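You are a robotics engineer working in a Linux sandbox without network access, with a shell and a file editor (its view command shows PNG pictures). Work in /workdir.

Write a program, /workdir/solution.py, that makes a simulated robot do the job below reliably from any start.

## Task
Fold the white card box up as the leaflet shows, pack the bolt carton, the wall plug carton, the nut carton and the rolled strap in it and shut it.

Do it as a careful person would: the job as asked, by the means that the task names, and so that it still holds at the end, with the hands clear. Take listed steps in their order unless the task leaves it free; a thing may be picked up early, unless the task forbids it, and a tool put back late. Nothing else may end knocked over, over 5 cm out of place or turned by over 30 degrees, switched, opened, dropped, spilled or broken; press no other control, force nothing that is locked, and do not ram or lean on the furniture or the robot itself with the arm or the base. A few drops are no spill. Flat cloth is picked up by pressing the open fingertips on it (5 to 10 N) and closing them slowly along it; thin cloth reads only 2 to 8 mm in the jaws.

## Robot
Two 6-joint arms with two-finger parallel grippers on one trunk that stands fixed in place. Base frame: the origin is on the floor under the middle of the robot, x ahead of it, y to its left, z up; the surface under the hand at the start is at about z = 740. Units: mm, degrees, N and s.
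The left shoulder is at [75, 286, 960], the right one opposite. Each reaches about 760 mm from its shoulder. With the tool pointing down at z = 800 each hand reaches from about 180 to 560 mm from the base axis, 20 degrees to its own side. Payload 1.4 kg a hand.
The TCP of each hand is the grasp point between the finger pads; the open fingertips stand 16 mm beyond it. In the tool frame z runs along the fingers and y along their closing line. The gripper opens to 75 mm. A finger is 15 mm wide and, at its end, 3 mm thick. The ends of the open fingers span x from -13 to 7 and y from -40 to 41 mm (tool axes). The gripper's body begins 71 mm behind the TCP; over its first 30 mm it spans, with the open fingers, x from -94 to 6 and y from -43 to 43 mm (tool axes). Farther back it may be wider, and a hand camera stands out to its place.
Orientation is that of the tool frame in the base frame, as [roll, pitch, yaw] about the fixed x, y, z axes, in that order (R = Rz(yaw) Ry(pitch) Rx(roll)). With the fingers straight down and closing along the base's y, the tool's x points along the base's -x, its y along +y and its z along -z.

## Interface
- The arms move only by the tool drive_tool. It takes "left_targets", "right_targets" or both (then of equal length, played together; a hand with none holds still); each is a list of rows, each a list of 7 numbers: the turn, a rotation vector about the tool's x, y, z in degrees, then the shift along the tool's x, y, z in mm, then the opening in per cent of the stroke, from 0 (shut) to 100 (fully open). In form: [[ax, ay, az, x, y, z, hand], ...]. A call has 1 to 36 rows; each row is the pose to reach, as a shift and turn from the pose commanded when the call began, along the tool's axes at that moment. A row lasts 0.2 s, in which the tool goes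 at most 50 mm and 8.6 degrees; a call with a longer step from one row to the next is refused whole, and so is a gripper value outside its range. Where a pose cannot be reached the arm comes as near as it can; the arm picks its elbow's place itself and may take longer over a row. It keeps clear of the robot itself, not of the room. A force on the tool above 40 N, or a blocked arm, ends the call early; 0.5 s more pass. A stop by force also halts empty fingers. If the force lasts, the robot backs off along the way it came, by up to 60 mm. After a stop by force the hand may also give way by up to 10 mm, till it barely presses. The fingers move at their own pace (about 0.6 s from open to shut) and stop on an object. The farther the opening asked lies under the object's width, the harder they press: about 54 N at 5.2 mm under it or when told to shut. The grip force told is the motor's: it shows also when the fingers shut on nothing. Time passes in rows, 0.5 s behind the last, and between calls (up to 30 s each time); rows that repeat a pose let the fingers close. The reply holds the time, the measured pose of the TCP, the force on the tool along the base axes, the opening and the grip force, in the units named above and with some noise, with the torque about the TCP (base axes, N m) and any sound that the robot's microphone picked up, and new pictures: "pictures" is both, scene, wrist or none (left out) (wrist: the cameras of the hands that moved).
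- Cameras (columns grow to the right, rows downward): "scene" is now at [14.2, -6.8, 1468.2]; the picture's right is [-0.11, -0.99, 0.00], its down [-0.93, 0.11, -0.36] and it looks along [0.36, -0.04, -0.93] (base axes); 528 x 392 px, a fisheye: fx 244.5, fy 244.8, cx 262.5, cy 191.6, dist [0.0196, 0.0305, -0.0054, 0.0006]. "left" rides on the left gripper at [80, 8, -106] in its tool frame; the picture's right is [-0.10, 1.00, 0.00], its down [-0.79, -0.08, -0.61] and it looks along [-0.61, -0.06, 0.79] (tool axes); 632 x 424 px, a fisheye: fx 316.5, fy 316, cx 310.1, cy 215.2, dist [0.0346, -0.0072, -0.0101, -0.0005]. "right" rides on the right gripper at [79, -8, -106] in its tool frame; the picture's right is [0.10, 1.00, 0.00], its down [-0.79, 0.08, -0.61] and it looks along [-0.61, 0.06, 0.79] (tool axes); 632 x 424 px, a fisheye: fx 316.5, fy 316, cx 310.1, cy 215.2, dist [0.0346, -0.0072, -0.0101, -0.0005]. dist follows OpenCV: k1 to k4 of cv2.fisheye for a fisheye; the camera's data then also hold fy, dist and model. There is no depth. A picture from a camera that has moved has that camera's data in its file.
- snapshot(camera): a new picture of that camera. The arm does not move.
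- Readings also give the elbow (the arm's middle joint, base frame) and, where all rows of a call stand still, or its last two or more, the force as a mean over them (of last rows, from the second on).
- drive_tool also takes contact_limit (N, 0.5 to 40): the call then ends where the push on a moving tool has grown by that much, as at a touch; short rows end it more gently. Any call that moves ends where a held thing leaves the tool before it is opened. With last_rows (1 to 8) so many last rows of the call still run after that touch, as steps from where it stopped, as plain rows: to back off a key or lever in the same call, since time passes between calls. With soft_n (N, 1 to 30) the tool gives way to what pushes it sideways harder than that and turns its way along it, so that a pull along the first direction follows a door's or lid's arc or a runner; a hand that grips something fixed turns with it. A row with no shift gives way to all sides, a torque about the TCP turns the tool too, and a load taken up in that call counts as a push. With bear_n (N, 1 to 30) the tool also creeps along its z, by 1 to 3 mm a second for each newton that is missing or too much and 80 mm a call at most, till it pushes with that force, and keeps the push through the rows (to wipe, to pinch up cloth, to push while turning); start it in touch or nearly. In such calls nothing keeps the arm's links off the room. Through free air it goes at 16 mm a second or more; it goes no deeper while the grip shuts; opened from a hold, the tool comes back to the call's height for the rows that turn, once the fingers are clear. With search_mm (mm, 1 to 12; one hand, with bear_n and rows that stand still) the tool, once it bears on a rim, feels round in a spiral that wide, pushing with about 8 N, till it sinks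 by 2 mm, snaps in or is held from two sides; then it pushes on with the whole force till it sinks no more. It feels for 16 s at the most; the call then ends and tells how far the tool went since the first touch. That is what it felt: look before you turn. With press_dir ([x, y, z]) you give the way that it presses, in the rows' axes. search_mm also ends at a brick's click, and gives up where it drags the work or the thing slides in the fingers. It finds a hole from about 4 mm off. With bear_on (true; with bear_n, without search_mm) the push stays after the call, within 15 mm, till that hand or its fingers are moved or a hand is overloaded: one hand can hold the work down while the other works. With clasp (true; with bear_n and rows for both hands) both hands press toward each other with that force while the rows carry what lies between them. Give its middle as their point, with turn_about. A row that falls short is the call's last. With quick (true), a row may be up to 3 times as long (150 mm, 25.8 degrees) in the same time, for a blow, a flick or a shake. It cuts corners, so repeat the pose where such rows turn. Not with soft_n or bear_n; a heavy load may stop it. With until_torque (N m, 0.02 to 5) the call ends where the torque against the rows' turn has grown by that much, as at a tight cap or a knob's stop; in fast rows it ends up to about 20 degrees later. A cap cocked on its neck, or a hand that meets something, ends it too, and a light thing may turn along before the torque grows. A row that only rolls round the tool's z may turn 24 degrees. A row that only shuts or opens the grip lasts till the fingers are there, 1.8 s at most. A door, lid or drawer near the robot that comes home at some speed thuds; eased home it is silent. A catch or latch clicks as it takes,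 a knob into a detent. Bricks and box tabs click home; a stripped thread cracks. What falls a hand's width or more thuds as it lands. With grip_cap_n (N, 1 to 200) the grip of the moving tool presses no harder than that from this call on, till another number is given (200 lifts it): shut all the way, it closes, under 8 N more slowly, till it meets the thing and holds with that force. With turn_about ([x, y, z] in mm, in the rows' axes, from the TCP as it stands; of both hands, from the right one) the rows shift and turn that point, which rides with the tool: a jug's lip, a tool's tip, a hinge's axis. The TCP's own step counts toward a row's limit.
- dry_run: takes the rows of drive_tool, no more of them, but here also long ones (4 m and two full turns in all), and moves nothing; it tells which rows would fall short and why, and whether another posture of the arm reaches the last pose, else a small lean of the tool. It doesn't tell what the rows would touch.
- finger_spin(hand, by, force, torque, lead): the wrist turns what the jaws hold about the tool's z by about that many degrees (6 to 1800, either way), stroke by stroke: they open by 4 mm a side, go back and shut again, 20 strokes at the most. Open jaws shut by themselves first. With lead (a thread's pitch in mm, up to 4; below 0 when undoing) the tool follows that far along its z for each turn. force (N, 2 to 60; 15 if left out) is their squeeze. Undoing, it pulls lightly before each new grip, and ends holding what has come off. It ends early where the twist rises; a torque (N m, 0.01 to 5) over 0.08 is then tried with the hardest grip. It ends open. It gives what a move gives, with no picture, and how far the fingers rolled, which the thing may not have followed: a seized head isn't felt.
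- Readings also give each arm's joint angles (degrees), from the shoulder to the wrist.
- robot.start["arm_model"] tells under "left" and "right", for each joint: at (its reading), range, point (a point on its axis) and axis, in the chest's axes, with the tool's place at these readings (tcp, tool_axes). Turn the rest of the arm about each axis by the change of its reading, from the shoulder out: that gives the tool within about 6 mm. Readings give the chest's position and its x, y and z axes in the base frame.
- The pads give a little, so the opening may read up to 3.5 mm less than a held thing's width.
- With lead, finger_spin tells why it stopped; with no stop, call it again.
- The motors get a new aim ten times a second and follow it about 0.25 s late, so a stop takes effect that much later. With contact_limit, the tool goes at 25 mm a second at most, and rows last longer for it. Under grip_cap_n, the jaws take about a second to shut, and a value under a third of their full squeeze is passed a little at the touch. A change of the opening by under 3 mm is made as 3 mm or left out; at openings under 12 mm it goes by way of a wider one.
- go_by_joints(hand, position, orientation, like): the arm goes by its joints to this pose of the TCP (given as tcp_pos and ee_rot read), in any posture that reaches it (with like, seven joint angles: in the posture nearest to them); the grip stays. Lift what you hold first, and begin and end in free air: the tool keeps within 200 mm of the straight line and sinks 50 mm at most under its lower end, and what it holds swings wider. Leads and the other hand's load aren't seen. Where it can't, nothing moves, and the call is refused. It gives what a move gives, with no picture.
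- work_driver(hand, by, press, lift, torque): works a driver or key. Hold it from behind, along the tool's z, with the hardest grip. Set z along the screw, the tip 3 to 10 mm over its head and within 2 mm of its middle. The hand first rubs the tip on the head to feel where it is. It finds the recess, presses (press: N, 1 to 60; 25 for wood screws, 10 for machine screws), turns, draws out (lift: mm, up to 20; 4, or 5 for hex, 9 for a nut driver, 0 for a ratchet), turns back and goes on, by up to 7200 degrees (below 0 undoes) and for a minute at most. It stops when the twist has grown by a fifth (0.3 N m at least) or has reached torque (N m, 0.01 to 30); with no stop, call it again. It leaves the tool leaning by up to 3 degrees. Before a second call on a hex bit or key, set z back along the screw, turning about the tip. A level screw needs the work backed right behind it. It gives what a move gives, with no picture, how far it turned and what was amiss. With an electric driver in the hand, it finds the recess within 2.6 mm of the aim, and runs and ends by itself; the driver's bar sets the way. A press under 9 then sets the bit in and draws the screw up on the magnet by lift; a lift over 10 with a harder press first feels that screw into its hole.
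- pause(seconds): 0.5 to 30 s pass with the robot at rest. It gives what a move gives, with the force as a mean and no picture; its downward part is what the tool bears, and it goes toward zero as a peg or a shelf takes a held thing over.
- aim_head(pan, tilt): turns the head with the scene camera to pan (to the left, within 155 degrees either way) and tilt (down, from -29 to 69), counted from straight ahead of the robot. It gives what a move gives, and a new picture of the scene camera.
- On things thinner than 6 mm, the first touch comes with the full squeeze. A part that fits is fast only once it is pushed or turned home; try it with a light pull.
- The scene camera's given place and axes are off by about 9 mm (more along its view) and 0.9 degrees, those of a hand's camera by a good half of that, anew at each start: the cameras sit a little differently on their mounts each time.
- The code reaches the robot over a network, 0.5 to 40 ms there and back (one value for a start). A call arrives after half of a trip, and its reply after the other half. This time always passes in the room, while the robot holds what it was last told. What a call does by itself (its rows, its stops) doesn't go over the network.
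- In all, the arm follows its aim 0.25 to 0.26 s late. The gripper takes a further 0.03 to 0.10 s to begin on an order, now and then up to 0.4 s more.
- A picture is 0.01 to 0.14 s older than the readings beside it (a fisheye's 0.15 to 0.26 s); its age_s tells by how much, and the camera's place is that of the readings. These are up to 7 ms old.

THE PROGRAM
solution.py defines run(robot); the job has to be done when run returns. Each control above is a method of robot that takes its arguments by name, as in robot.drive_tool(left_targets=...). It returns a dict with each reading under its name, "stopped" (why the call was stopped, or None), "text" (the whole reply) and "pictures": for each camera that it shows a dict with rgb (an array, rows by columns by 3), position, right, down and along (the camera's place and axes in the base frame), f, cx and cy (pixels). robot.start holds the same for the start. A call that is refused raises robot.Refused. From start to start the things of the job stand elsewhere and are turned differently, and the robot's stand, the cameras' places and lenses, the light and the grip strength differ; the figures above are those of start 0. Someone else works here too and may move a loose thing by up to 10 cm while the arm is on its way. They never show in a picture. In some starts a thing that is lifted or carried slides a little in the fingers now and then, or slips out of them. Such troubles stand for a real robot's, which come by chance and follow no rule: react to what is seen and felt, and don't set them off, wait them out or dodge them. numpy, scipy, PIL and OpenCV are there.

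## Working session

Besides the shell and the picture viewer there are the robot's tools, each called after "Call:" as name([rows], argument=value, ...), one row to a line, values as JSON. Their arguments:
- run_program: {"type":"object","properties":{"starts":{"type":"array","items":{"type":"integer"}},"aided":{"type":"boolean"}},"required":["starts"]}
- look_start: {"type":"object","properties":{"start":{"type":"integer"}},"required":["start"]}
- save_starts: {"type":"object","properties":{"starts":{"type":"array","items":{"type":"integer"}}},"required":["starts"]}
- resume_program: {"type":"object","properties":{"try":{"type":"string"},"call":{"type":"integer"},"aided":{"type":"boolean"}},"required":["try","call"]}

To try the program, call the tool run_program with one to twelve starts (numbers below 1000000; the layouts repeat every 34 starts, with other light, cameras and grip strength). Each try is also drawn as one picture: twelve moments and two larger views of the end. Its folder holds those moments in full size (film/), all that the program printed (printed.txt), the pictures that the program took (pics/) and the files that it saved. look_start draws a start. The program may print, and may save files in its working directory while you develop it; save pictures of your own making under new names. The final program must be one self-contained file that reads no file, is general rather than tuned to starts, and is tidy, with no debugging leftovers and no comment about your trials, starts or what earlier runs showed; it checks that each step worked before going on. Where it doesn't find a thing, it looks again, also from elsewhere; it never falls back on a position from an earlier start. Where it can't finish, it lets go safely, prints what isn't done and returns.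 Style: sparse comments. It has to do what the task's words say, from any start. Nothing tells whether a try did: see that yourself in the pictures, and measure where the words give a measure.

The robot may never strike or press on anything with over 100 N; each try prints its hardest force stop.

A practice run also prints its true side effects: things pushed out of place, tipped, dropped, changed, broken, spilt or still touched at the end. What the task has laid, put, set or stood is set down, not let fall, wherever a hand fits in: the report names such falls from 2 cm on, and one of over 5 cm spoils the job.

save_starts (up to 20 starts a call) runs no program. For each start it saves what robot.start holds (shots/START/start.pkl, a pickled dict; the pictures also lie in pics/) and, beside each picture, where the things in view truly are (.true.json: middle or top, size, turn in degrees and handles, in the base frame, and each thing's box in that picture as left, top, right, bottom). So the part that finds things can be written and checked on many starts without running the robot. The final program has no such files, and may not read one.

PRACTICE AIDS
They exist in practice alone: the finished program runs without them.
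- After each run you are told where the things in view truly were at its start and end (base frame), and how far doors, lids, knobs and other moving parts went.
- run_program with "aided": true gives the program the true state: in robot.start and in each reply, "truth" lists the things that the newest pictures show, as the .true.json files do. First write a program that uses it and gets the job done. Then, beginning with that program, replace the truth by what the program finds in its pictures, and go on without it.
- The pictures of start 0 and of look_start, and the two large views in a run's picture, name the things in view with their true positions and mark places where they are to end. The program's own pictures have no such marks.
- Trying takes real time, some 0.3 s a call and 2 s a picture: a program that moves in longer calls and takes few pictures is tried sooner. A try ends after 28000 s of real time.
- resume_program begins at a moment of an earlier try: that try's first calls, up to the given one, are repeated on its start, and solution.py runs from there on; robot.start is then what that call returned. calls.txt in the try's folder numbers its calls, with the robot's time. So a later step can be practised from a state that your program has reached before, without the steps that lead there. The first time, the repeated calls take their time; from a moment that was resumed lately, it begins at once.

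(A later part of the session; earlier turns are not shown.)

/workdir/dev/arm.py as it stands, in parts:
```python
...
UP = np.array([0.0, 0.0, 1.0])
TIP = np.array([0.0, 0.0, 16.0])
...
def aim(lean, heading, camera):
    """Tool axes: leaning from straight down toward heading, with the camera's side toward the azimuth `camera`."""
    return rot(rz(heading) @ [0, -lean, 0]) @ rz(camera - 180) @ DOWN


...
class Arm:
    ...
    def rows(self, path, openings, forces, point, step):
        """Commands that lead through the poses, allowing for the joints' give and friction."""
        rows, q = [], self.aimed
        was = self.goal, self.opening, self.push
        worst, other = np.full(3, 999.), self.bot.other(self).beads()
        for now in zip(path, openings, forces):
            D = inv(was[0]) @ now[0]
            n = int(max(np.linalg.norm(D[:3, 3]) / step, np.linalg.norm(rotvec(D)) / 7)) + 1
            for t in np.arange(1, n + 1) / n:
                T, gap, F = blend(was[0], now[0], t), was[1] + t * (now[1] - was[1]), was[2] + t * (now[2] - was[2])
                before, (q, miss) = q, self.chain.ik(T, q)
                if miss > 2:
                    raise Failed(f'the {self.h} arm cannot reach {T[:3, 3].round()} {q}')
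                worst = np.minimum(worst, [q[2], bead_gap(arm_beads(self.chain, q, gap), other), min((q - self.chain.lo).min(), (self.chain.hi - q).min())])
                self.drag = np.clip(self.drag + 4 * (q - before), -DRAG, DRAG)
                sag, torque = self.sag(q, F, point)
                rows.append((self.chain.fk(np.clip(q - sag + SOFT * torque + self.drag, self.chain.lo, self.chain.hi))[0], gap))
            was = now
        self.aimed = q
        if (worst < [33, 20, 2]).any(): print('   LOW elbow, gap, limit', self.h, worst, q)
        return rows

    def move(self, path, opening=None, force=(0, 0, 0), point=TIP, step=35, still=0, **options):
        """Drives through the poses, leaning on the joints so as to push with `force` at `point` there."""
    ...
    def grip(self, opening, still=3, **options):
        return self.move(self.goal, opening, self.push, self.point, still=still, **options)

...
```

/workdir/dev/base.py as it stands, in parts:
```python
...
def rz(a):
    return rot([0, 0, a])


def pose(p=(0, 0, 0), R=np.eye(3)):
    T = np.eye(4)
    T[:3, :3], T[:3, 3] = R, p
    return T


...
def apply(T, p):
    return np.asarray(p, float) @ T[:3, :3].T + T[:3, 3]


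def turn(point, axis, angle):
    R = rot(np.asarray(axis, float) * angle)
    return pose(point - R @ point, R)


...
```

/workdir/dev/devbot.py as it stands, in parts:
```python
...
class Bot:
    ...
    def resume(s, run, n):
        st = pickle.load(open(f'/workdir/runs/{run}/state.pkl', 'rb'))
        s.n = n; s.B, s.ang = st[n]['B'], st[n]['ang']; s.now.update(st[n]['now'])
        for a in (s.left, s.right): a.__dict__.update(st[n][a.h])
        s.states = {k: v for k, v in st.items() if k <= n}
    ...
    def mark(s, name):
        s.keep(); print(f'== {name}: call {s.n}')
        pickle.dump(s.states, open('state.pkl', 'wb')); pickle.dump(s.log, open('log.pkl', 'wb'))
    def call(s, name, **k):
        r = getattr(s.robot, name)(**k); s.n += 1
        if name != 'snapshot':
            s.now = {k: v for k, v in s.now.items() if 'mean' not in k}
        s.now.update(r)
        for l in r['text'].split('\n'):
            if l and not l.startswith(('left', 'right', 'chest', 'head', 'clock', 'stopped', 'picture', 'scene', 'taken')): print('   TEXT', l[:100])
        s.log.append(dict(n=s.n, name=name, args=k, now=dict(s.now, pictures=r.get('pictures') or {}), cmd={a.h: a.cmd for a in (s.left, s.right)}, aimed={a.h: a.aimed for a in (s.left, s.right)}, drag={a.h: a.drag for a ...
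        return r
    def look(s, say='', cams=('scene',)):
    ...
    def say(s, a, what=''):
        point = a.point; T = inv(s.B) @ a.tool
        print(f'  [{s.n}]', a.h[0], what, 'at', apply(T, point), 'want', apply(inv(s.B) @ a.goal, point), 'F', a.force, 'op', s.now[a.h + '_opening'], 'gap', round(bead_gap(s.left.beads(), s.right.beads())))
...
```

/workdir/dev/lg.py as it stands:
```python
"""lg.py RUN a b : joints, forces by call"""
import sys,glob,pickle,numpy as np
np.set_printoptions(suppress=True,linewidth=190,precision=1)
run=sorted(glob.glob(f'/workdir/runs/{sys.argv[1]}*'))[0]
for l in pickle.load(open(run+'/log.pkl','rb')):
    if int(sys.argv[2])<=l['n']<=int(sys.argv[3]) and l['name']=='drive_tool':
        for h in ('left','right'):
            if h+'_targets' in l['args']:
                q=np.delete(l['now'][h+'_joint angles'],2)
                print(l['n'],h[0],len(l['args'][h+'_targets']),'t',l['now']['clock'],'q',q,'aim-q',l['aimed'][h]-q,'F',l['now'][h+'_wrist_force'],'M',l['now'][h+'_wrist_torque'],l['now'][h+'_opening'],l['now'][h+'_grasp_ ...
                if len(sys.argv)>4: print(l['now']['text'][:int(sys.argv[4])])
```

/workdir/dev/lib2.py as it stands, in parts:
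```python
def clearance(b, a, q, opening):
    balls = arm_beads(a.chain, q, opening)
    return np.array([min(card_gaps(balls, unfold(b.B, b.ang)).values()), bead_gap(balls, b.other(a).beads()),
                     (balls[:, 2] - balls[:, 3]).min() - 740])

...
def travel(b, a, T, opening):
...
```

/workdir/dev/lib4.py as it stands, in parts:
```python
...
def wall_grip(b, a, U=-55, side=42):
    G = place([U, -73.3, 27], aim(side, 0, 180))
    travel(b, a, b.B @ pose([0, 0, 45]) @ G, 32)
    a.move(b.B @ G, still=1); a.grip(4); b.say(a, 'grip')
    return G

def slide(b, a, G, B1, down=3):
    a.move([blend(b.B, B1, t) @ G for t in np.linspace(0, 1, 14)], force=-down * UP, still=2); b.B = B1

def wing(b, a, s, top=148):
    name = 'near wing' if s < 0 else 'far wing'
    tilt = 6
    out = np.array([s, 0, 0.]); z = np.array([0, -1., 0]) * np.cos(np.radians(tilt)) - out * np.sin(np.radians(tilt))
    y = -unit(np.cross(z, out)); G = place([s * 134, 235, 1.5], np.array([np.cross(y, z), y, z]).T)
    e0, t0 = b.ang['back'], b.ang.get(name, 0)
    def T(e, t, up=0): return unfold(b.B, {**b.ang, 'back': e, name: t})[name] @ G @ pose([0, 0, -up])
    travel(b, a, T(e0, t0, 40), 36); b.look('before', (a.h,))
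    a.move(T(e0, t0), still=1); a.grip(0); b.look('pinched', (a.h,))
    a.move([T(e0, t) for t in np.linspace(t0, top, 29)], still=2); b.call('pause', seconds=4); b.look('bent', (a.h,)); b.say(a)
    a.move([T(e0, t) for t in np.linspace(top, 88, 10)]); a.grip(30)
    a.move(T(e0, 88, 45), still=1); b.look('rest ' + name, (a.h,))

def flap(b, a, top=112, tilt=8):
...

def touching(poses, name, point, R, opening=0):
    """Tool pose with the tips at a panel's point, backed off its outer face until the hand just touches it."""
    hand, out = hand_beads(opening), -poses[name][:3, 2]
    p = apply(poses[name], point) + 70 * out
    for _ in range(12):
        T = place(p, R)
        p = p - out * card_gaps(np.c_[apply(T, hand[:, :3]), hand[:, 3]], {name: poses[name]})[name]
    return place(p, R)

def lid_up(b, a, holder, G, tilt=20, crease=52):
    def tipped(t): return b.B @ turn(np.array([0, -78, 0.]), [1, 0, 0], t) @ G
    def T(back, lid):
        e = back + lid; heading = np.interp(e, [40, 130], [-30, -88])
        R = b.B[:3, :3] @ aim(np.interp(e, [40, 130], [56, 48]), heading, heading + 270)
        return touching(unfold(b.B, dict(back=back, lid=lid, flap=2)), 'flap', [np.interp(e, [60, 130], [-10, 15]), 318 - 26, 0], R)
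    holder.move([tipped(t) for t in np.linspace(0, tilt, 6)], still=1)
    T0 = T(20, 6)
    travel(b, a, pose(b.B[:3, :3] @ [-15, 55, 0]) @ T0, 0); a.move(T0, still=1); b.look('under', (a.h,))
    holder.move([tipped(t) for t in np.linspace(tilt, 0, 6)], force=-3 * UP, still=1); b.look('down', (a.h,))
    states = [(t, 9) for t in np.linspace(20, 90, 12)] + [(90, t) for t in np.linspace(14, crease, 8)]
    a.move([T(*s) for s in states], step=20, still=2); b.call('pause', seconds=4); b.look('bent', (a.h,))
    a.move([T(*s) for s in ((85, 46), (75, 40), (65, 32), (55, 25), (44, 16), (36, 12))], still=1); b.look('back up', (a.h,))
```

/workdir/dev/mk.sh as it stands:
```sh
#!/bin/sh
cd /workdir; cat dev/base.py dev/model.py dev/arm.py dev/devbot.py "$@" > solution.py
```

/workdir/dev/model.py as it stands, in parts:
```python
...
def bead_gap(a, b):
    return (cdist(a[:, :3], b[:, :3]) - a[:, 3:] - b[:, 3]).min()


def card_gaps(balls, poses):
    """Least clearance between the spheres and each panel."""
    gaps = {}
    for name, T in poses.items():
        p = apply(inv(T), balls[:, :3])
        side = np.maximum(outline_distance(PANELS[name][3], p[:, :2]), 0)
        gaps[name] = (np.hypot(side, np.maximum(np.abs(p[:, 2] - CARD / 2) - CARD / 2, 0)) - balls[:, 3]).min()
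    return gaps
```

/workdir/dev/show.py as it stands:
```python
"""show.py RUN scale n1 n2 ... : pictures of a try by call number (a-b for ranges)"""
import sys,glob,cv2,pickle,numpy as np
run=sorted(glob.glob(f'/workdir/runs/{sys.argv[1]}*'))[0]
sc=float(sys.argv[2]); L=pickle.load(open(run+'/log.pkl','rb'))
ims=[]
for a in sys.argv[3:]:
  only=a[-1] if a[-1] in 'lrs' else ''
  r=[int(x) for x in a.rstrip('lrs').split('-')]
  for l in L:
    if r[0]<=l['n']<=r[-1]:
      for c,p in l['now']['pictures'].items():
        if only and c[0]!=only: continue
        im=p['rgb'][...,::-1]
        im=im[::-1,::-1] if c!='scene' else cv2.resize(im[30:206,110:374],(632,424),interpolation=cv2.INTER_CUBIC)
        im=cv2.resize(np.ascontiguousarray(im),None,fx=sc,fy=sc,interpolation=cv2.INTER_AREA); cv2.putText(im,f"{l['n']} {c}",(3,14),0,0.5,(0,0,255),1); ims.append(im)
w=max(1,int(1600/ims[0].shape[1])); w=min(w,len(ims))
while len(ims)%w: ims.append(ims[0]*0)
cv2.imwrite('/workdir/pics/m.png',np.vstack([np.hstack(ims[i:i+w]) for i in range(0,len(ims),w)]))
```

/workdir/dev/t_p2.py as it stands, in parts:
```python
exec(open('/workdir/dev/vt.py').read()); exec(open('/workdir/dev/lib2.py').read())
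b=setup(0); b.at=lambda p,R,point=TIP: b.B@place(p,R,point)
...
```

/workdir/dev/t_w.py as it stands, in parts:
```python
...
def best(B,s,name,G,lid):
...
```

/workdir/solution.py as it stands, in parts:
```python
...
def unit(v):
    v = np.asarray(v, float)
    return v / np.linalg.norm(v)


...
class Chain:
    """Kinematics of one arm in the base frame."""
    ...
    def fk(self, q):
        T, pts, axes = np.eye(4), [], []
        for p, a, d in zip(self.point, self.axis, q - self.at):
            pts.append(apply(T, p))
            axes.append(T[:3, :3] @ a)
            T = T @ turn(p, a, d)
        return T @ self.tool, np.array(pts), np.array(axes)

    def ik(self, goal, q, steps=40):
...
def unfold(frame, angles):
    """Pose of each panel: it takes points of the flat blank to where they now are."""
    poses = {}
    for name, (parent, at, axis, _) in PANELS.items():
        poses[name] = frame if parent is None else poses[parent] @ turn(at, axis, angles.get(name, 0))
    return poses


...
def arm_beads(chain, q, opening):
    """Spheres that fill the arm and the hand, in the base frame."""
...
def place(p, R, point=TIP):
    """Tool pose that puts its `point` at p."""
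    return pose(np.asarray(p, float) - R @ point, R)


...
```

```bash
cd /workdir; head -30 runs/047_start0/printed.txt; python3 dev/lg.py 047 181 186 400; python3 dev/show.py 047 0.6 188-199
```

```text
  [184] r grip at [-64.6 -72.1  73.3] want [-65.  -73.3  27. ] F [-0.5 -2.2  1.3] op 3.6 gap 115
  [188] look under 399 247 741 -1 0 
  [190] look down 399 247 741 -1 0 
  [193] look bent 399 247 741 -1 0 
  [195] look back up 399 247 741 -1 0 
== back: call 195
  [199] look turned 399 247 741 -1 0 
== turned: call 199
Traceback (most recent call last):
  File "solution.py", line 730, in run
    wing(b, L, -1); b.mark('near')
    ~~~~^^^^^^^^^^
  File "solution.py", line 683, in wing
    travel(b, a, T(e0, t0, 40), 36); b.look('before', (a.h,))
    ~~~~~~^^^^^^^^^^^^^^^^^^^^^^^^^
  File "solution.py", line 440, in travel
    if q1 is None: raise Failed(f'{a.h} cannot reach {T[:3, 3]}')
                   ^^^^^^^^^^^^^^^^^^^^^^^^^^^^^^^^^^^^^^^^^^^^^^
<run_path>.Failed: left cannot reach [264.2 540.1 741.6]
181 l 25 t 302.2 q [-47.7  18.8  95.3  63.8  59.1  -6.4] aim-q [ 0.1  0.1  0.5  0.1  0.9 -0.9] F [-0.5, -0.4, -0.7] M [0.05, 0.01, 0.0] 0.0 41.8
clock: 302.2
left_tcp_pos: [333.7, 480.5, 944.1]
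left_ee_rot: [-149.4, 5.4, -137.7]
left_wrist_force: [-0.5, -0.4, -0.7]
left_mean force: [0.0, 0.46, -1.05]
left_wrist_torque: [0.05, 0.01, 0.0]
left_opening: 0.0
left_grasp_force: 41.8
left_joint angles: [-47.7, 18.8, 0.0, 95.3, 63.8, 59.1, -6.4]
left_elbow: [130.9, 378.0, 1209.9]
right_tcp_pos: [349.7, -153.1, 888.2]
right_ee_rot: [168.8, -1.4, 17
182 r 15 t 305.9 q [ 69.7  56.   62.4  43.  131.4  65.4] aim-q [ 0.4  0.4  0.1 -0.4  1.5 -1.6] F [-0.5, -2.9, 0.2] M [0.0, 0.03, 0.0] 32.8 0.1
clock: 305.9
left_tcp_pos: [333.7, 480.7, 944.4]
left_ee_rot: [-149.4, 5.4, -137.7]
left_wrist_force: [0.2, 0.2, -0.6]
left_mean force: [-0.28, -0.25, -0.65]
left_wrist_torque: [0.04, 0.02, -0.02]
left_opening: 0.0
left_grasp_force: 41.7
left_joint angles: [-47.8, 18.8, 0.0, 95.2, 63.8, 59.0, -6.4]
left_elbow: [130.9, 378.0, 1209.9]
right_tcp_pos: [321.0, 176.8, 825.1]
right_ee_rot: [177.5, 44.6, 
183 r 3 t 306.6 q [ 69.8  56.   62.3  43.  131.4  65.5] aim-q [ 0.3  4.4  3.1 -7.4  1.5 -1.7] F [-1.3, -4.0, 1.2] M [-0.03, 0.04, 0.0] 32.8 0.1
clock: 306.6
left_tcp_pos: [333.8, 480.7, 944.5]
left_ee_rot: [-149.4, 5.4, -137.7]
left_wrist_force: [-0.6, -0.3, -0.6]
left_wrist_torque: [0.07, 0.0, -0.02]
left_opening: 0.0
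left_grasp_force: 41.3
left_joint angles: [-47.8, 18.8, 0.0, 95.2, 63.8, 59.0, -6.3]
left_elbow: [130.9, 378.0, 1209.9]
right_tcp_pos: [321.0, 177.1, 824.9]
right_ee_rot: [177.5, 44.7, 176.2]
right_wrist_force: [-1.3, -4.0,
184 r 4 t 308.1 q [ 69.9  56.1  62.3  43.  131.8  65.5] aim-q [ 0.2  4.3  3.1 -7.4  1.1 -1.7] F [-0.5, -2.2, 1.3] M [-0.02, 0.02, 0.02] 3.6 0.0
clock: 308.1
left_tcp_pos: [333.8, 480.7, 944.6]
left_ee_rot: [-149.4, 5.4, -137.7]
left_wrist_force: [0.0, -0.4, 0.0]
left_mean force: [-0.05, -0.14, -0.54]
left_wrist_torque: [0.07, -0.01, -0.03]
left_opening: 0.0
left_grasp_force: 42.1
left_joint angles: [-47.8, 18.8, 0.0, 95.2, 63.8, 59.0, -6.3]
left_elbow: [130.9, 378.0, 1209.9]
right_tcp_pos: [321.1, 176.9, 824.9]
right_ee_rot: [177.7, 45.0,
185 r 7 t 310.1 q [ 66.8  40.2  96.6   6.4 124.2  66.7] aim-q [ 0.7  6.6  1.3 -7.7  1.4 -1.8] F [0.0, 2.8, -1.5] M [-0.04, 0.01, 0.0] 3.6 0.0
clock: 310.1
left_tcp_pos: [334.0, 480.5, 944.4]
left_ee_rot: [-149.4, 5.4, -137.7]
left_wrist_force: [0.7, 0.5, -1.9]
left_wrist_torque: [0.02, -0.02, -0.01]
left_opening: 0.0
left_grasp_force: 41.8
left_joint angles: [-47.8, 18.8, 0.0, 95.2, 63.8, 59.0, -6.3]
left_elbow: [130.9, 378.0, 1209.9]
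right_tcp_pos: [323.4, 162.2, 826.2]
right_ee_rot: [150.6, 40.5, 157.3]
right_wrist_force: [0.0, 2.8, -
186 l 9 t 312.5 q [-62.2  56.4  76.1  50.7  33.4  -4.2] aim-q [ 0.1  0.2 -0.   1.2  0.7 -1.3] F [0.0, -2.3, 0.5] M [0.05, 0.02, -0.01] 0.0 41.6
clock: 312.5
left_tcp_pos: [371.5, 597.2, 819.3]
left_ee_rot: [-123.4, 0.4, -120.1]
left_wrist_force: [0.0, -2.3, 0.5]
left_mean force: [-0.55, -1.04, 0.61]
left_wrist_torque: [0.05, 0.02, -0.01]
left_opening: 0.0
left_grasp_force: 41.6
left_joint angles: [-62.2, 56.4, 0.0, 76.1, 50.7, 33.4, -4.2]
left_elbow: [172.1, 511.8, 1106.0]
right_tcp_pos: [324.2, 163.6, 827.3]
right_ee_rot: [149.9, 40.4, 1
```

```bash
cd /workdir; python3 - <<'E'
import pickle
L=pickle.load(open('runs/047_start0/log.pkl','rb'))
for l in L:
    if l['n'] in (183,184): print(repr(l['now']['text'][-700:]), l['now']['stopped'], [k for k in l['now']])
E
```

```text
"47.8, 18.8, 0.0, 95.2, 63.8, 59.0, -6.3]\nleft_elbow: [130.9, 378.0, 1209.9]\nright_tcp_pos: [321.0, 177.1, 824.9]\nright_ee_rot: [177.5, 44.7, 176.2]\nright_wrist_force: [-1.3, -4.0, 1.2]\nright_wrist_torque: [-0.03, 0.04, 0.0]\nright_opening: 32.8\nright_grasp_force: 0.1\nright_joint angles: [69.8, 56.0, 0.0, 62.3, 43.0, 131.4, 65.5]\nright_elbow: [143.0, -76.0, 1108.0]\nright hand out of reach, approached as far as the arm can: row 1 (row 1: the arm would meet the robot's body; short by 26.0 mm and 1.0 degrees)\nright joints allow a turn about the tool's z of: [0.0, -190.0]\nchest position: [0.1, -0.0, 959.9]\nchest axes: [[1.0, 0.0, 0.0], [0.0, 1.0, 0.0], [0.0, 0.0, 1.0]]\nhead pan, tilt: [-6.5, 68.8]" None ['stopped', 'text', 'clock', 'left_tcp_pos', 'left_ee_rot', 'left_wrist_force', 'left_wrist_torque', 'left_opening', 'left_grasp_force', 'left_joint angles', 'left_elbow', 'right_tcp_pos',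 'right_ee_rot', 'right_wrist_force', 'right_wrist_torque', 'right_opening', 'right_grasp_force', 'right_joint angles', 'right_elbow', 'chest position', 'chest axes', 'head pan, tilt', 'taken', 'truth', 'pictures', 'arm_model', "left joints allow a turn about the tool's z of", "right joints allow a turn about the tool's z of", 'heard', 'right hand out of reach, approached as far as the arm can']
"54]\nleft_wrist_torque: [0.07, -0.01, -0.03]\nleft_opening: 0.0\nleft_grasp_force: 42.1\nleft_joint angles: [-47.8, 18.8, 0.0, 95.2, 63.8, 59.0, -6.3]\nleft_elbow: [130.9, 378.0, 1209.9]\nright_tcp_pos: [321.1, 176.9, 824.9]\nright_ee_rot: [177.7, 45.0, 176.3]\nright_wrist_force: [-0.5, -2.2, 1.3]\nright_mean force: [-0.75, -3.1, 0.77]\nright_wrist_torque: [-0.02, 0.02, 0.02]\nright_opening: 3.6\nright_grasp_force: 0.0\nright_joint angles: [69.9, 56.1, 0.0, 62.3, 43.0, 131.8, 65.5]\nright_elbow: [141.9, -76.1, 1107.1]\nright joints allow a turn about the tool's z of: [0.0, -190.0]\nchest position: [0.1, -0.0, 959.9]\nchest axes: [[1.0, 0.0, 0.0], [0.0, 1.0, 0.0], [0.0, 0.0, 1.0]]\nhead pan, tilt: [-6.5, 68.8]" None ['stopped', 'text', 'clock', 'left_tcp_pos', 'left_ee_rot', 'left_wrist_force', 'left_wrist_torque', 'left_opening', 'left_grasp_force', 'left_joint angles', 'left_elbow', 'right_tcp_pos', 'right_ee_rot', 'right_wrist_force', 'right_wrist_torque', 'right_opening', 'right_grasp_force', 'right_joint angles', 'right_elbow', 'chest position', 'chest axes', 'head pan, tilt', 'taken', 'truth', 'pictures', 'arm_model', "left joints allow a turn about the tool's z of", "right joints allow a turn about the tool's z of", 'heard', 'right hand out of reach, approached as far as the arm can', 'left_mean force', 'right_mean force']
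```

```bash
cd /workdir; python3 - <<'E'
import sys; sys.path.insert(0,'/workdir')
import solution as S, pickle, numpy as np, glob
st=pickle.load(open('/workdir/shots/0/start.pkl','rb'))
C={h:S.Chain(st,h) for h in S.HANDS}
def pg(h,q):
    b=S.arm_beads(C[h],np.array(q,float),30)
    d=np.hypot(np.maximum(b[:,0]-160,0),np.maximum(b[:,2]-860,0))-b[:,3]
    d[:8]=999
    return d.min(), b[d.argmin()]
print(pg('right',[69.7,56,62.4,43,131.4,65.4]), pg('right',[70.1,60.4,65.4,35.6,132.9,63.8]))
print(C['right'].fk(np.array([69.7,56,62.4,43,131.4,65.4]))[1])
res=[]
for f in sorted(glob.glob('runs/0[2-4]*/log.pkl')):
    try: L=pickle.load(open(f,'rb'))
    except Exception as e: continue
    for l in L:
        if l['name']!='drive_tool': continue
        for h in S.HANDS:
            if h+'_targets' in l['args']:
                q=np.delete(l['now'][h+'_joint angles'],2)
                t=[x for x in l['now']['text'].split('\n') if 'out of reach' in x]
                res.append((pg(h,q)[0],f[5:8],l['n'],h,t))
res.sort(key=lambda r:r[0])
for r in res[:12]: print(r)
print([r for r in res if r[4]][:20])
E
```

```text
(np.float64(-4.223913527080356), array([175.8, 174.9, 846.4,  20. ])) (np.float64(-4.399545088704997), array([175.6, 171.8, 797. ,  20. ]))
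[[  60.  -300.   919.1]
 [  67.  -281.2  960. ]
 [ 142.8  -75.9 1107.6]
 [ 227.5  153.  1043.9]
 [ 248.7  210.2  986.3]
 [ 260.5  174.9  948.6]]
(np.float64(-5.002096560975133), '047', 184, 'right', [])
(np.float64(-4.894958969449107), '047', 183, 'right', ["right hand out of reach, approached as far as the arm can: row 1 (row 1: the arm would meet the robot's body; short by 26.0 mm and 1.0 degrees)"])
(np.float64(-4.223913527080356), '047', 182, 'right', [])
(np.float64(-2.624466855567391), '047', 185, 'right', [])
(np.float64(-1.6126191541235642), '047', 189, 'right', ["right hand out of reach, approached as far as the arm can: row 1 (row 1: the arm would meet the robot's body; short by 6.0 mm and 1.0 degrees)"])
(np.float64(-0.8976908142183788), '029', 147, 'right', [])
(np.float64(3.9871228114564303), '031', 155, 'right', [])
(np.float64(4.431534704179057), '036', 140, 'right', [])
(np.float64(6.692645764892092), '033', 161, 'right', [])
(np.float64(7.670046311911307), '030', 147, 'right', [])
(np.float64(7.95203234384789), '046', 193, 'right', [])
(np.float64(8.110220593293832), '046', 194, 'right', [])
[(np.float64(-4.894958969449107), '047', 183, 'right', ["right hand out of reach, approached as far as the arm can: row 1 (row 1: the arm would meet the robot's body; short by 26.0 mm and 1.0 degrees)"]), (np.float64(-1.6126191541235642), '047', 189, 'right', ["right hand out of reach, approached as far as the arm can: row 1 (row 1: the arm would meet the robot's body; short by 6.0 mm and 1.0 degrees)"])]
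```

```bash
cd /workdir; python3 - <<'E'
s=open('dev/model.py').read()
s=s.replace('''def card_gaps(''','''def plate_gap(balls):
    """Clearance from the plate that carries the arms."""
    b = balls[balls[:, 3] < 40]
    return (np.hypot(np.maximum(b[:, 0] - 160, 0), np.maximum(b[:, 2] - 860, 0)) - b[:, 3]).min()


def card_gaps(''')
open('dev/model.py','w').write(s)
s=open('dev/arm.py').read()
s=s.replace("np.full(3, 999.)","np.full(4, 999.)").replace("min((q - self.chain.lo).min(), (self.chain.hi - q).min())])","min((q - self.chain.lo).min(), (self.chain.hi - q).min()), plate_gap(arm_beads(self.chain, q, gap))])").replace("[33, 20, 2]","[33, 20, 2, 6]").replace("elbow, gap, limit","elbow, gap, limit, plate")
open('dev/arm.py','w').write(s)
s=open('dev/devbot.py').read()
s=s.replace("if l and not l.startswith(","if 'out of reach' in l: print('   REACH', l[-90:])\n            if l and not l.startswith(")
open('dev/devbot.py','w').write(s)
s=open('dev/lib2.py').read()
s=s.replace("(balls[:, 2] - balls[:, 3]).min() - 740])","min((balls[:, 2] - balls[:, 3]).min() - 740, plate_gap(balls))])")
open('dev/lib2.py','w').write(s)
E
cat > dev/exp21.py <<'E'
FAKE = {'back up': {'back': 46, 'lid': 22}, 'rest near wing': {'near wing': 86}, 'rest far wing': {'far wing': 86}, 'rest flap': dict(flap=62)}
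def run(robot):
    b = Bot(robot); L, Rt = b.left, b.right
    b.resume('045_start0', 180)
    travel(b, Rt, pose([330, -100, 900], aim(10, 40, 220)), 32)
    G = wall_grip(b, L, 0, 0); slide(b, L, G, pose([410, 190, 740])); L.grip(30); L.move(pose(50 * UP) @ L.goal); b.look('slid', ('left',))
    travel(b, L, pose([330, 430, 900], aim(30, -40, 220)), 0)
    G = wall_grip(b, Rt, -55, 32)
    lid_up(b, L, Rt, G); b.mark('back')
    travel(b, L, L.chain.fk(np.array([-40, 15, 100, 60, 90, 0.]))[0], 36)
    slide(b, Rt, G, pose([420, 225, 740], rz(60))); b.look('turned', ('scene', 'right')); b.mark('turned')
    wing(b, L, -1); b.mark('near')
    wing(b, L, 1); b.mark('far')
    L.move(pose(20 * UP) @ L.goal @ pose([0, 0, -30]))
    slide(b, Rt, G, pose([410, 200, 740], rz(15))); b.look('turned', ('scene', 'right')); b.mark('back again')
    flap(b, L); b.mark('flap')
E
dev/mk.sh dev/lib2.py dev/lib3.py dev/lib4.py dev/exp21.py; python3 dev/fake.py
```

```text
   LOW elbow, gap, limit, plate left [88.4 -3.2 30.8 66. ] [ 3.3 32.6 92.4 49.1 42.3  7.9]
== back: call 198
== turned: call 200
== near: call 209
== far: call 217
== back again: call 219
== flap: call 227
```

```bash
cd /workdir; python3 - <<'E'
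s=open('dev/lib4.py').read()
s=s.replace("'flap', [np.interp(e, [60, 130], [-10, 15]), 318 - 26, 0]","'flap' if e < 70 else 'lid', [np.interp(e, [60, 130], [-10, 15]), np.interp(e, [50, 70, 120], [292, 270, 220]), 0]")
open('dev/lib4.py','w').write(s)
E
dev/mk.sh dev/lib2.py dev/lib3.py dev/lib4.py dev/exp21.py; python3 dev/fake.py
```

```text
== back: call 198
== turned: call 200
== near: call 209
== far: call 217
== back again: call 219
== flap: call 227
```

Call:
resume_program(try="045_start0", call=180, aided=true)

```text
start 0: the program crashed; ended at 408 s after 56 calls; force stops 0; side effects: fittings box front is still touched; fittings box inner is still touched; picture: runs/048_start0/film.png
truly, at the start (base frame, mm): white card box middle [452.0, 74.0, 741.0], turned -4.0 degrees; bolt carton middle [624.0, -226.0, 763.0], turned -79.0 degrees; white card box inside top [453.0, 76.0, 743.0], turned -4.0 degrees; wall plug carton middle [557.0, -260.0, 763.0], turned -79.0 degrees; nut carton middle [476.0, -225.0, 763.0], turned -79.0 degrees; rolled strap middle [431.0, -311.0, 763.0], turned -79.0 degrees; white card box left side middle [325.0, 84.0, 741.0], turned to 0.0 degrees (shut 90.0, open 0.0); white card box left front ear middle [318.0, -19.0, 741.0], turned to -0.0 degrees (shut 90.0, open 0.0); white card box left back ear middle [332.0, 186.0, 741.0], turned to 0.0 degrees (shut 90.0, open 0.0); wax tin middle [420.0, -415.0, 761.0], turned -90.0 degrees; white card box inner wall middle [441.0, -88.0, 741.0], turned to -0.0 degrees (shut 90.0, open 0.0); fittings board middle [522.0, -247.0, 746.0], turned -79.0 degrees; white card box wall top middle [443.0, -58.0, 741.0], turned to -0.0 degrees (shut 90.0,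 open 0.0); white card box front wall middle [445.0, -29.0, 741.0], turned to -0.0 degrees (shut 90.0, open 0.0); wax pad middle [380.0, -488.0, 750.0], turned -90.0 degrees; white card box back wall middle [460.0, 178.0, 741.0], turned to -0.0 degrees (shut 90.0, open 0.0)
truly, at the end (base frame, mm): white card box middle [409.0, 202.0, 742.0], turned 15.0 degrees; bolt carton middle [624.0, -226.0, 763.0], turned -79.0 degrees; white card box inside top [408.0, 204.0, 743.0], turned 15.0 degrees; wall plug carton middle [557.0, -260.0, 763.0], turned -79.0 degrees; nut carton middle [476.0, -225.0, 763.0], turned -79.0 degrees; rolled strap middle [431.0, -311.0, 763.0], turned -79.0 degrees; white card box left front ear middle [358.0, 112.0, 769.0], turned to 89.6 degrees (shut 90.0, open 0.0); white card box inner wall middle [427.0, 135.0, 769.0], turned to 92.5 degrees (shut 90.0, open 0.0); white card box front wall middle [429.0, 128.0, 769.0], turned to 89.5 degrees (shut 90.0, open 0.0); white card box wall top middle [428.0, 131.0, 795.0], turned to 88.0 degrees (shut 90.0, open 0.0); white card box left side middle [311.0, 175.0, 769.0], turned to 89.1 degrees (shut 90.0, open 0.0); white card box left back ear middle [319.0, 255.0, 769.0], turned to 88.1 degrees (shut 90.0, open 0.0); white card box right side middle [507.0, 229.0, 768.0], turned to 89.1 degrees (shut 90.0, open 0.0); white card box back wall middle [383.0, 296.0, 759.0], turned to 39.1 degrees (shut 90.0, open 0.0); white card box right back ear middle [459.0, 293.0, 769.0], turned to 88.1 degrees (shut 90.0, open 0.0); white card box left lid wing middle [252.0, 337.0, 828.0], turned to 17.1 degrees (shut 90.0, open 0.0)
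truly, parts that move: white card box left side turns from 90 (shut) to 0 (open) degrees: 0 at the start, 0 to 89.2 on the way, 89.1 at the end; white card box left front ear turns from 90 (shut) to 0 (open) degrees: -0 at the start, -0 to 89.8 on the way, 89.6 at the end; white card box left back ear turns from 90 (shut) to 0 (open) degrees: 0 at the start, 0 to 107.3 on the way, 88.1 at the end; white card box inner wall turns from 90 (shut) to 0 (open) degrees: -0 at the start, -0 to 92.5 on the way, 92.5 at the end; white card box wall top turns from 90 (shut) to 0 (open) degrees: -0 at the start, -0 to 89.1 on the way, 88 at the end; white card box front wall turns from 90 (shut) to 0 (open) degrees: -0 at the start, -0 to 90.5 on the way, 89.5 at the end; white card box back wall turns from 90 (shut) to 0 (open) degrees: -0 at the start, -1.2 to 91.1 on the way, 39.1 at the end; white card box right side turns from 90 (shut) to 0 (open) degrees: 89.2 at the start, 89.1 to 89.2 on the way, 89.1 at the end
.7] want [-55.  -73.3  27. ] F [1.2 1.4 3.7] op 9.0 gap 178
  [196] look under 412 185 767 0 19 inner=92
  [198] look down 414 189 744 0 2 flap=2 lid=11
   TEXT the right forearm leant on something, up to 8 N
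   TEXT the right forearm leant on something, up to 8 N
  [201] look bent 425 160 741 -9 0 lid=20 back=91 flap=-7 fbe=107 nbe=107
   TEXT the right forearm leant on something, up to 7 N
  [203] look back up 419 177 741 -3 0 flap=-1 lid=7 nbe=88
== back: call 203
  [207] look turned 426 228 742 58 0 back=42
== turned: call 207
   REACH m can: row 2 (row 2: the arm would meet the robot's body; short by 4.0 mm and 4.0 degrees)
  [210] look before 425 228 741 59 0 
   LOW elbow, gap, limit, plate left [166.8 201.7   4.3  -4. ] [ 88.1 -50.3 170.7  39.4 127.8 -37.6]
  [213] look pinched 425 228 741 59 0 nw=18 lid=9
   REACH m can: row 9 (row 9: the arm would meet the robot's body; short by 3.0 mm and 4.0 degrees)
  [216] look bent 428 227 742 58 0 nw=56 lid=1 back=49
  [216] l  at [-102.9  181.9  139.8] want [-69.3 169.8 130.6] F [-2.4 -0.5 -0.9] op 2.2 gap 150
   REACH can: row 11 (row 11: the arm would meet the robot's body; short by 2.0 mm and 3.0 degrees)
   REACH m can: row 1 (row 1: the arm would meet the robot's body; short by 8.0 mm and 0.0 degrees)
  [220] look rest near wing 428 228 742 58 0 nw=17
== near: call 220
  [222] look before 428 228 742 58 0 back=42 fbe=88
  [225] look pinched 428 228 742 58 0 
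   REACH  arm can: row 8 (row 8: the arm would meet the other arm; short by 4.0 mm and 7.0 degrees)
  [228] look bent 428 228 741 58 0 
  [228] l  at [-80.5 -14.1 234.5] want [ 65.6 164.5 134.6] F [0.7 1.  1.6] op 0.0 gap 15
  [232] look rest far wing 427 228 741 58 0 
== far: call 232
  [236] look turned 409 202 742 15 0 back=39
== back again: call 236
Traceback (most recent call last):
  File "solution.py", line 743, in run
    flap(b, L); b.mark('flap')
    ~~~~^^^^^^
  File "solution.py", line 701, in flap
    travel(b, a, T(t0, 40), 36); a.move(T(t0), still=1); a.grip(0)
    ~~~~~~^^^^^^^^^^^^^^^^^^^^^
  File "solution.py", line 447, in travel
    if q1 is None: raise Failed(f'{a.h} cannot reach {T[:3, 3]}')
                   ^^^^^^^^^^^^^^^^^^^^^^^^^^^^^^^^^^^^^^^^^^^^^^
<run_path>.Failed: left cannot reach [326.8 478.7 918.1]
```

```bash
cd /workdir; head -12 runs/048_start0/printed.txt; python3 dev/lg.py 048 194 203; ls runs/048_start0/film
```

```text
  [184] l grip at [ -2.3 -70.   26.5] want [  0.  -73.3  27. ] F [0.7 0.1 4.6] op 9.0 gap 152
  [188] look slid 411 196 742 0 0 
  [192] r grip at [-57.9 -74.5  24.7] want [-55.  -73.3  27. ] F [1.2 1.4 3.7] op 9.0 gap 178
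  [196] look under 412 185 767 0 19 inner=92
  [198] look down 414 189 744 0 2 flap=2 lid=11
   TEXT the right forearm leant on something, up to 8 N
   TEXT the right forearm leant on something, up to 8 N
  [201] look bent 425 160 741 -9 0 lid=20 back=91 flap=-7 fbe=107 nbe=107
   TEXT the right forearm leant on something, up to 7 N
  [203] look back up 419 177 741 -3 0 flap=-1 lid=7 nbe=88
== back: call 203
  [207] look turned 426 228 742 58 0 back=42
194 l 8 t 333.2 q [-58.3  47.1  94.8  34.7  33.3   4.2] aim-q [ 0.2 -0.7  1.4 -0.1  0.7 -0.9] F [-0.7, -2.1, 1.3] M [0.03, 0.02, 0.0] 0.0 40.6
195 l 3 t 334.3 q [-51.4  39.2 111.   17.6  33.7  15.4] aim-q [-0.3 -0.2  0.4  0.   1.2 -0.8] F [2.0, 2.3, -2.0] M [-0.05, -0.01, -0.04] 0.0 40.5
197 r 7 t 336.3 q [ 59.7  51.3  78.4  32.6 115.6  57.3] aim-q [ 0.3  0.  -0.3  0.6  1.7 -1.5] F [-1.4, -3.5, 1.5] M [0.22, -0.1, 0.15] 9.0 28.9
199 l 32 t 343.4 q [-5.7 39.6 90.4 50.9 45.9 -4.8] aim-q [ 1.1  0.2  0.8  0.9 -3.8  1. ] F [2.3, 19.8, 11.8] M [0.08, 0.04, -0.11] 0.0 40.2
202 l 13 t 351.2 q [-36.5  31.2 102.9  32.7  35.   17.1] aim-q [ 0.2 -0.4 -0.2  0.3  0.8 -0.7] F [-0.5, 0.2, 0.9] M [0.02, 0.01, -0.04] 0.0 40.7
00_296s.png
01_313s.png
02_313s.png
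03_331s.png
04_351s.png
05_359s.png
06_359s.png
07_380s.png
08_401s.png
09_408s.png
10_408s.png
11_408s.png
```

View /workdir/runs/048_start0/film.png

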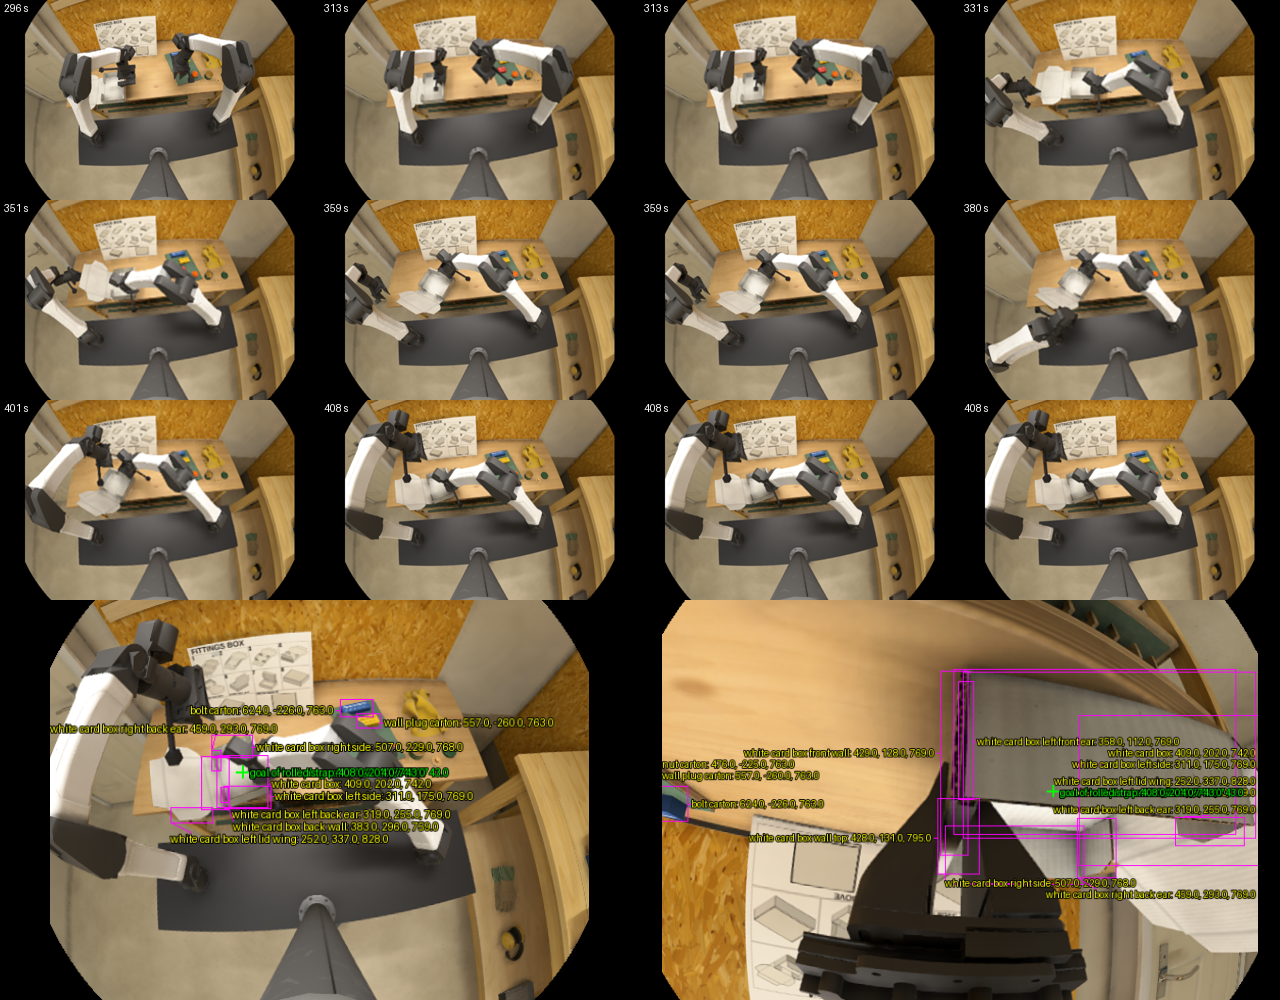

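```bash
cd /workdir; cat > dev/t_w3.py <<'E'
import sys; sys.path.insert(0,'/workdir')
import solution as S, pickle, numpy as np, itertools
from solution import *
st=pickle.load(open('/workdir/shots/0/start.pkl','rb'))
C={h:S.Chain(st,h) for h in S.HANDS}
TRAY={'wall':90,'top':90,'inner':90,'near side':90,'far side':90,**{f'{a} {b} ear':90 for a in ('near','far') for b in ('front','back')}}
def solve(h,T):
    c=C[h]; x,y=T[:2,3]-c.point[0,:2]; sw=np.degrees(np.arctan2(y,x))*np.sign(c.axis[0,2])
    for roll in (0,80,-80):
        q,m=c.ik(T,[sw,40,90,40,90,roll],30)
        if m<0.5: return q
def follow(h,Ts):
    q=solve(h,Ts[0])
    if q is None: return None
    qs=[q]
    for T in Ts[1:]:
        q,m=C[h].ik(T,q,12)
        if m>1: return None
        qs.append(q)
    return np.array(qs)
def margin(h,qs):
    c=C[h]; lim=np.minimum(qs-c.lo,c.hi-qs); lim[:,2]=np.minimum(qs[:,2]-33,165-qs[:,2]); lim[:,4]-=12
    return min(lim.min(), min(plate_gap(arm_beads(c,q,20)) for q in qs[::2])-6)
def wingG(s,flip,tilt=6):
    out=np.array([s,0,0.]); z=np.array([0,-1.,0])*np.cos(np.radians(tilt))-out*np.sin(np.radians(tilt))
    y=-unit(np.cross(z,out))*flip; return place([s*134,235,1.5],np.array([np.cross(y,z),y,z]).T)
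if __name__=='__main__':
  for s,flip in ((-1,1),(1,1),(-1,-1),(1,-1)):
    name='near wing' if s<0 else 'far wing'; G=wingG(s,flip)
    print(name,flip)
    for x0,y0 in ((410,225),(480,225),(440,300)):
        row=[]
        for psi in range(-30,106,15):
            B=pose([x0,y0,740],rz(psi)); best=-9
            for e1 in (42,78):
                def T(e,t,up=0): return unfold(B,{'back':e,'lid':7,name:t})[name]@G@pose([0,0,-up])
                qs=follow('left',[T(42,0,40),T(42,0)]+[T(np.interp(t,[0,40],[42,e1]),t) for t in np.linspace(18,148,8)])
                if qs is not None: best=max(best,margin('left',qs))
            row.append(f'{psi}:{best:.0f}' if best>-9 else '.')
        print('  ',x0,y0,' '.join(row))
E
time python3 dev/t_w3.py
```

```text
near wing 1
   410 225 . . . . . . 60:-3 75:12 90:18 105:13
   480 225 . . . . . . 60:-6 75:13 90:10 105:12
   440 300 . . . . . . . 75:-1 90:18 105:14
far wing 1
   410 225 . . . . . 45:10 60:16 75:21 90:3 105:-6
   480 225 . . . . . . 60:17 75:12 90:5 .
   440 300 . . . . . . 60:7 75:14 90:18 105:-1
near wing -1
   410 225 . . 0:6 15:10 . . . . . .
   480 225 . . 0:3 15:0 . . . . . .
   440 300 . . . 15:9 30:3 . . . . .
far wing -1
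   410 225 . . . . . . . . . .
   480 225 . . . . . . . . . .
   440 300 . . . . . . . . . .
real	0m4.743s
user	0m4.606s
sys	0m0.120s
```

```bash
cd /workdir; cat > dev/t_w4.py <<'E'
from t_w3 import *
def flapG(tilt,flip):
    z=np.array([np.sin(np.radians(tilt)),-np.cos(np.radians(tilt)),0]); y=np.array([0,0,-1.*flip])
    return place([-np.interp(abs(tilt),[0,40,90],[0,50,70])*np.sign(tilt),297,1.5],np.array([np.cross(y,z),y,z]).T)
for flip in (1,-1):
  for tilt in (-90,-60,-40,-20,0,20,40,60):
    G=flapG(tilt,flip); row=[]
    for psi in range(-15,91,15):
        B=pose([415,225,740],rz(psi)); best=-9,0
        for e1 in (15,30,42,70):
            def T(e,t,up=0): return unfold(B,{'back':e,'lid':7,'flap':t})['flap']@G@pose([0,0,-up])
            qs=follow('left',[T(42,0,35),T(42,0)]+[T(np.interp(t,[0,110],[42,e1]),t) for t in np.linspace(14,112,8)])
            if qs is not None: best=max(best,(margin('left',qs),e1))
        row.append(f'{psi}:{best[0]:.0f}/{best[1]}' if best[0]>-9 else '.')
    print(flip,tilt,' '.join(row))
E
cd dev; time python3 t_w4.py
```

```text
1 -90 . . . . . . . .
1 -60 . . . . . . . .
1 -40 . . . . . . 75:6/15 90:1/30
1 -20 . . . . 45:1/15 60:10/15 75:9/15 .
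1 0 . . . 30:9/15 45:19/15 60:18/15 75:2/15 .
1 20 . 0:2/42 15:19/15 30:26/15 45:16/15 60:6/15 . .
1 40 -15:8/15 0:5/15 15:6/30 30:10/30 45:1/30 . . .
1 60 -15:6/15 . . 30:-8/42 . . . .
-1 -90 . . . . . . . .
-1 -60 . . . . . . . .
-1 -40 . . . . . . . .
-1 -20 . . . . . . . .
-1 0 . . . . . . . 90:-6/15
-1 20 . . . . . . 75:-6/15 90:-6/15
-1 40 . . . . . 60:-6/30 . .
-1 60 . . . . . . . .
real	0m9.169s
user	0m9.199s
sys	0m0.083s
```

```bash
cd /workdir; python3 - <<'E'
s=open('dev/lib4.py').read()
a=s.index('def wing('); b=s.index('def touching')
s=s[:a]+'''def wing(b, a, s, top=148, e1=70):
    name = 'near wing' if s < 0 else 'far wing'
    tilt = 6
    out = np.array([s, 0, 0.]); z = np.array([0, -1., 0]) * np.cos(np.radians(tilt)) - out * np.sin(np.radians(tilt))
    y = -unit(np.cross(z, out)); G = place([s * 134, 235, 1.5], np.array([np.cross(y, z), y, z]).T)
    e0, t0 = b.ang['back'], b.ang.get(name, 0)
    def T(e, t, up=0): return unfold(b.B, {**b.ang, 'back': e, name: t})[name] @ G @ pose([0, 0, -up])
    travel(b, a, T(e0, t0, 40), 36); b.look('before', (a.h,))
    a.move(T(e0, t0), still=1); a.grip(0); b.look('pinched', (a.h,))
    a.move([T(np.interp(t, [t0, t0 + 40], [e0, e1]), t) for t in np.linspace(t0, top, 29)], still=2); b.call('pause', seconds=4); b.look('bent', (a.h,)); b.say(a)
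    a.move([T(np.interp(t, [88, top], [e0 + 4, e1]), t) for t in np.linspace(top, 88, 10)]); a.grip(30)
    a.move(T(e0 + 4, 88, 45), still=1); b.look('rest ' + name, (a.h,))

def flap(b, a, top=112, tilt=12, e1=20):
    z = np.array([np.sin(np.radians(tilt)), -np.cos(np.radians(tilt)), 0]); y = np.array([0, 0, -1.])
    G = place([-10, 297, 1.5], np.array([np.cross(y, z), y, z]).T)
    e0, t0 = b.ang['back'], b.ang.get('flap', 0)
    def T(t, e, up=0): return unfold(b.B, {**b.ang, 'flap': t, 'back': e})['flap'] @ G @ pose([0, 0, -up])
    travel(b, a, T(t0, e0, 40), 36); a.move(T(t0, e0), still=1); a.grip(0); b.look('pinched', (a.h,))
    a.move([T(t, np.interp(t, [40, top], [e0, e1])) for t in np.linspace(t0, top, 22)], still=2); b.call('pause', seconds=3); b.look('bent', (a.h,))
    a.move([T(t, np.interp(t, [0.56 * top, top], [e0, e1])) for t in np.linspace(top, 0.56 * top, 9)]); a.grip(30)
    a.move(T(0.56 * top, e0, 45), still=1); b.look('rest flap', (a.h,))

'''+s[b:]
s=s.replace("states = [(t, 9) for t in np.linspace(20, 90, 12)] + [(90, t) for t in np.linspace(14, crease, 8)]","states = [(t, 8) for t in np.linspace(20, 89, 12)]")
s=s.replace("((85, 46), (75, 40), (65, 32), (55, 25), (44, 16), (36, 12))","((75, 6), (65, 4), (55, 2), (44, 0), (33, 0))")
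open('dev/lib4.py','w').write(s)
s=open('dev/arm.py').read()
s=s.replace("np.full(4, 999.)","np.full(5, 999.)").replace("plate_gap(arm_beads(self.chain, q, gap))])","plate_gap(balls), min(card_gaps(balls[balls[:, 3] > 10.5], unfold(self.bot.B, self.bot.ang)).values())])").replace("[33, 20, 2, 6]","[33, 20, 2, 6, 5]").replace("limit, plate","limit, plate, card")
s=s.replace("                worst = np.minimum(worst, [q[2], bead_gap(arm_beads(self.chain, q, gap), other)","                balls = arm_beads(self.chain, q, gap)\n                worst = np.minimum(worst, [q[2], bead_gap(balls, other)")
open('dev/arm.py','w').write(s)
s=open('dev/exp21.py').read()
s=s.replace("{'back': 46, 'lid': 22}","{'back': 42, 'lid': 2}").replace("pose([420, 225, 740], rz(60))","pose([420, 225, 740], rz(78))").replace("pose([410, 200, 740], rz(15))","pose([415, 220, 740], rz(35))")
s=s.replace("    L.move(pose(20 * UP) @ L.goal @ pose([0, 0, -30]))\n","    travel(b, L, L.chain.fk(np.array([-40, 15, 100, 60, 90, 0.]))[0], 36)\n")
open('dev/exp21.py','w').write(s)
E
dev/mk.sh dev/lib2.py dev/lib3.py dev/lib4.py dev/exp21.py; python3 dev/fake.py
```

```text
== back: call 198
   LOW elbow, gap, limit, plate, card right [ 13.8 182.   11.8  29.4  26.3] [ 44.3  84.4  13.8  54.   72.9 -29.4]
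== turned: call 200
   LOW elbow, gap, limit, plate, card left [99.4 37.1 27.3  3.  59.1] [ 96.2  -4.3 144.2  42.7 136.2  -2.1]
   LOW elbow, gap, limit, plate, card left [147.1 143.2  25.3  -6.8  39.6] [ 88.   -1.2 149.7  25.6 136.  -14. ]
   LOW elbow, gap, limit, plate, card left [112.1  19.9  25.3   7.2  39.6] [ 14.6  -9.7 130.2  44.4  85.6  60.4]
== near: call 209
== far: call 217
   LOW elbow, gap, limit, plate, card right [ 13.8 280.5  11.8  66.   26.7] [52.4 53.5 75.8 19.9 99.1 14.9]
== back again: call 219
== flap: call 227
```

```bash
cd /workdir; cat > dev/t_w5.py <<'E'
from t_w3 import *
for x0,y0 in ((400,215),(420,215),(440,215),(400,235)):
  for psi in (66,72,78,84):
    B=pose([x0,y0,740],rz(psi)); row=[]
    for s in (-1,1):
        name='near wing' if s<0 else 'far wing'; G=wingG(s,1)
        def T(e,t,up=0): return unfold(B,{'back':e,'lid':3,name:t})[name]@G@pose([0,0,-up])
        T0=place(apply(T(42,0),TIP),T(56,0)[:3,:3])
        qs=follow('left',[T0@pose([0,0,-40]),T0,T0]+[T(np.interp(t,[0,40],[56,72]),t) for t in np.linspace(0,150,9)])
        row.append(-99 if qs is None else round(margin('left',qs)))
    for U,side in ((-55,32),(-60,40),(-40,40)):
        G=place([U,-73.3,27],aim(side,0,180))
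        qs=follow('right',[B@G]); row.append(-99 if qs is None else round(margin('right',qs)))
    print(x0,y0,psi,row)
for U,side in ((-55,32),(-60,40),(-40,40),(-45,36)):
  for x0 in (410,430):
    B=pose([x0,190,740]); G=place([U,-73.3,27],aim(side,0,180))
    qs=follow('right',[B@pose([0,0,45])@G,B@G,B@G,B@turn(np.array([0,-78,0.]),[1,0,0],20)@G]); print(U,side,x0,margin('right',qs))
E
cd dev; python3 t_w5.py
```

```text
400 215 66 [-9, 30, 30, 47, 39]
400 215 72 [-9, 26, 23, 41, 32]
400 215 78 [-8, 18, 12, 33, 24]
400 215 84 [-1, 11, -5, 23, 13]
420 215 66 [-7, 29, 22, 41, 32]
420 215 72 [-2, 28, 12, 34, 24]
420 215 78 [4, 20, -4, 25, 14]
420 215 84 [12, 12, -99, 12, -3]
440 215 66 [5, 28, 11, 34, 24]
440 215 72 [10, 30, -4, 26, 14]
440 215 78 [16, 22, -99, 14, -1]
440 215 84 [25, 14, -99, -7, -99]
400 235 66 [-9, 30, 22, 41, 32]
400 235 72 [-9, 30, 13, 34, 25]
400 235 78 [-8, 22, -2, 26, 15]
400 235 84 [-1, 15, -99, 14, -1]
-55 32 410 23.350340600360767
-55 32 430 36.17339034130005
-60 40 410 10.442230784625906
-60 40 430 30.444875141267886
-40 40 410 30.444875141267886
-40 40 430 42.16122640954981
-45 36 410 29.03222080492344
-45 36 430 38.72198037895744
```

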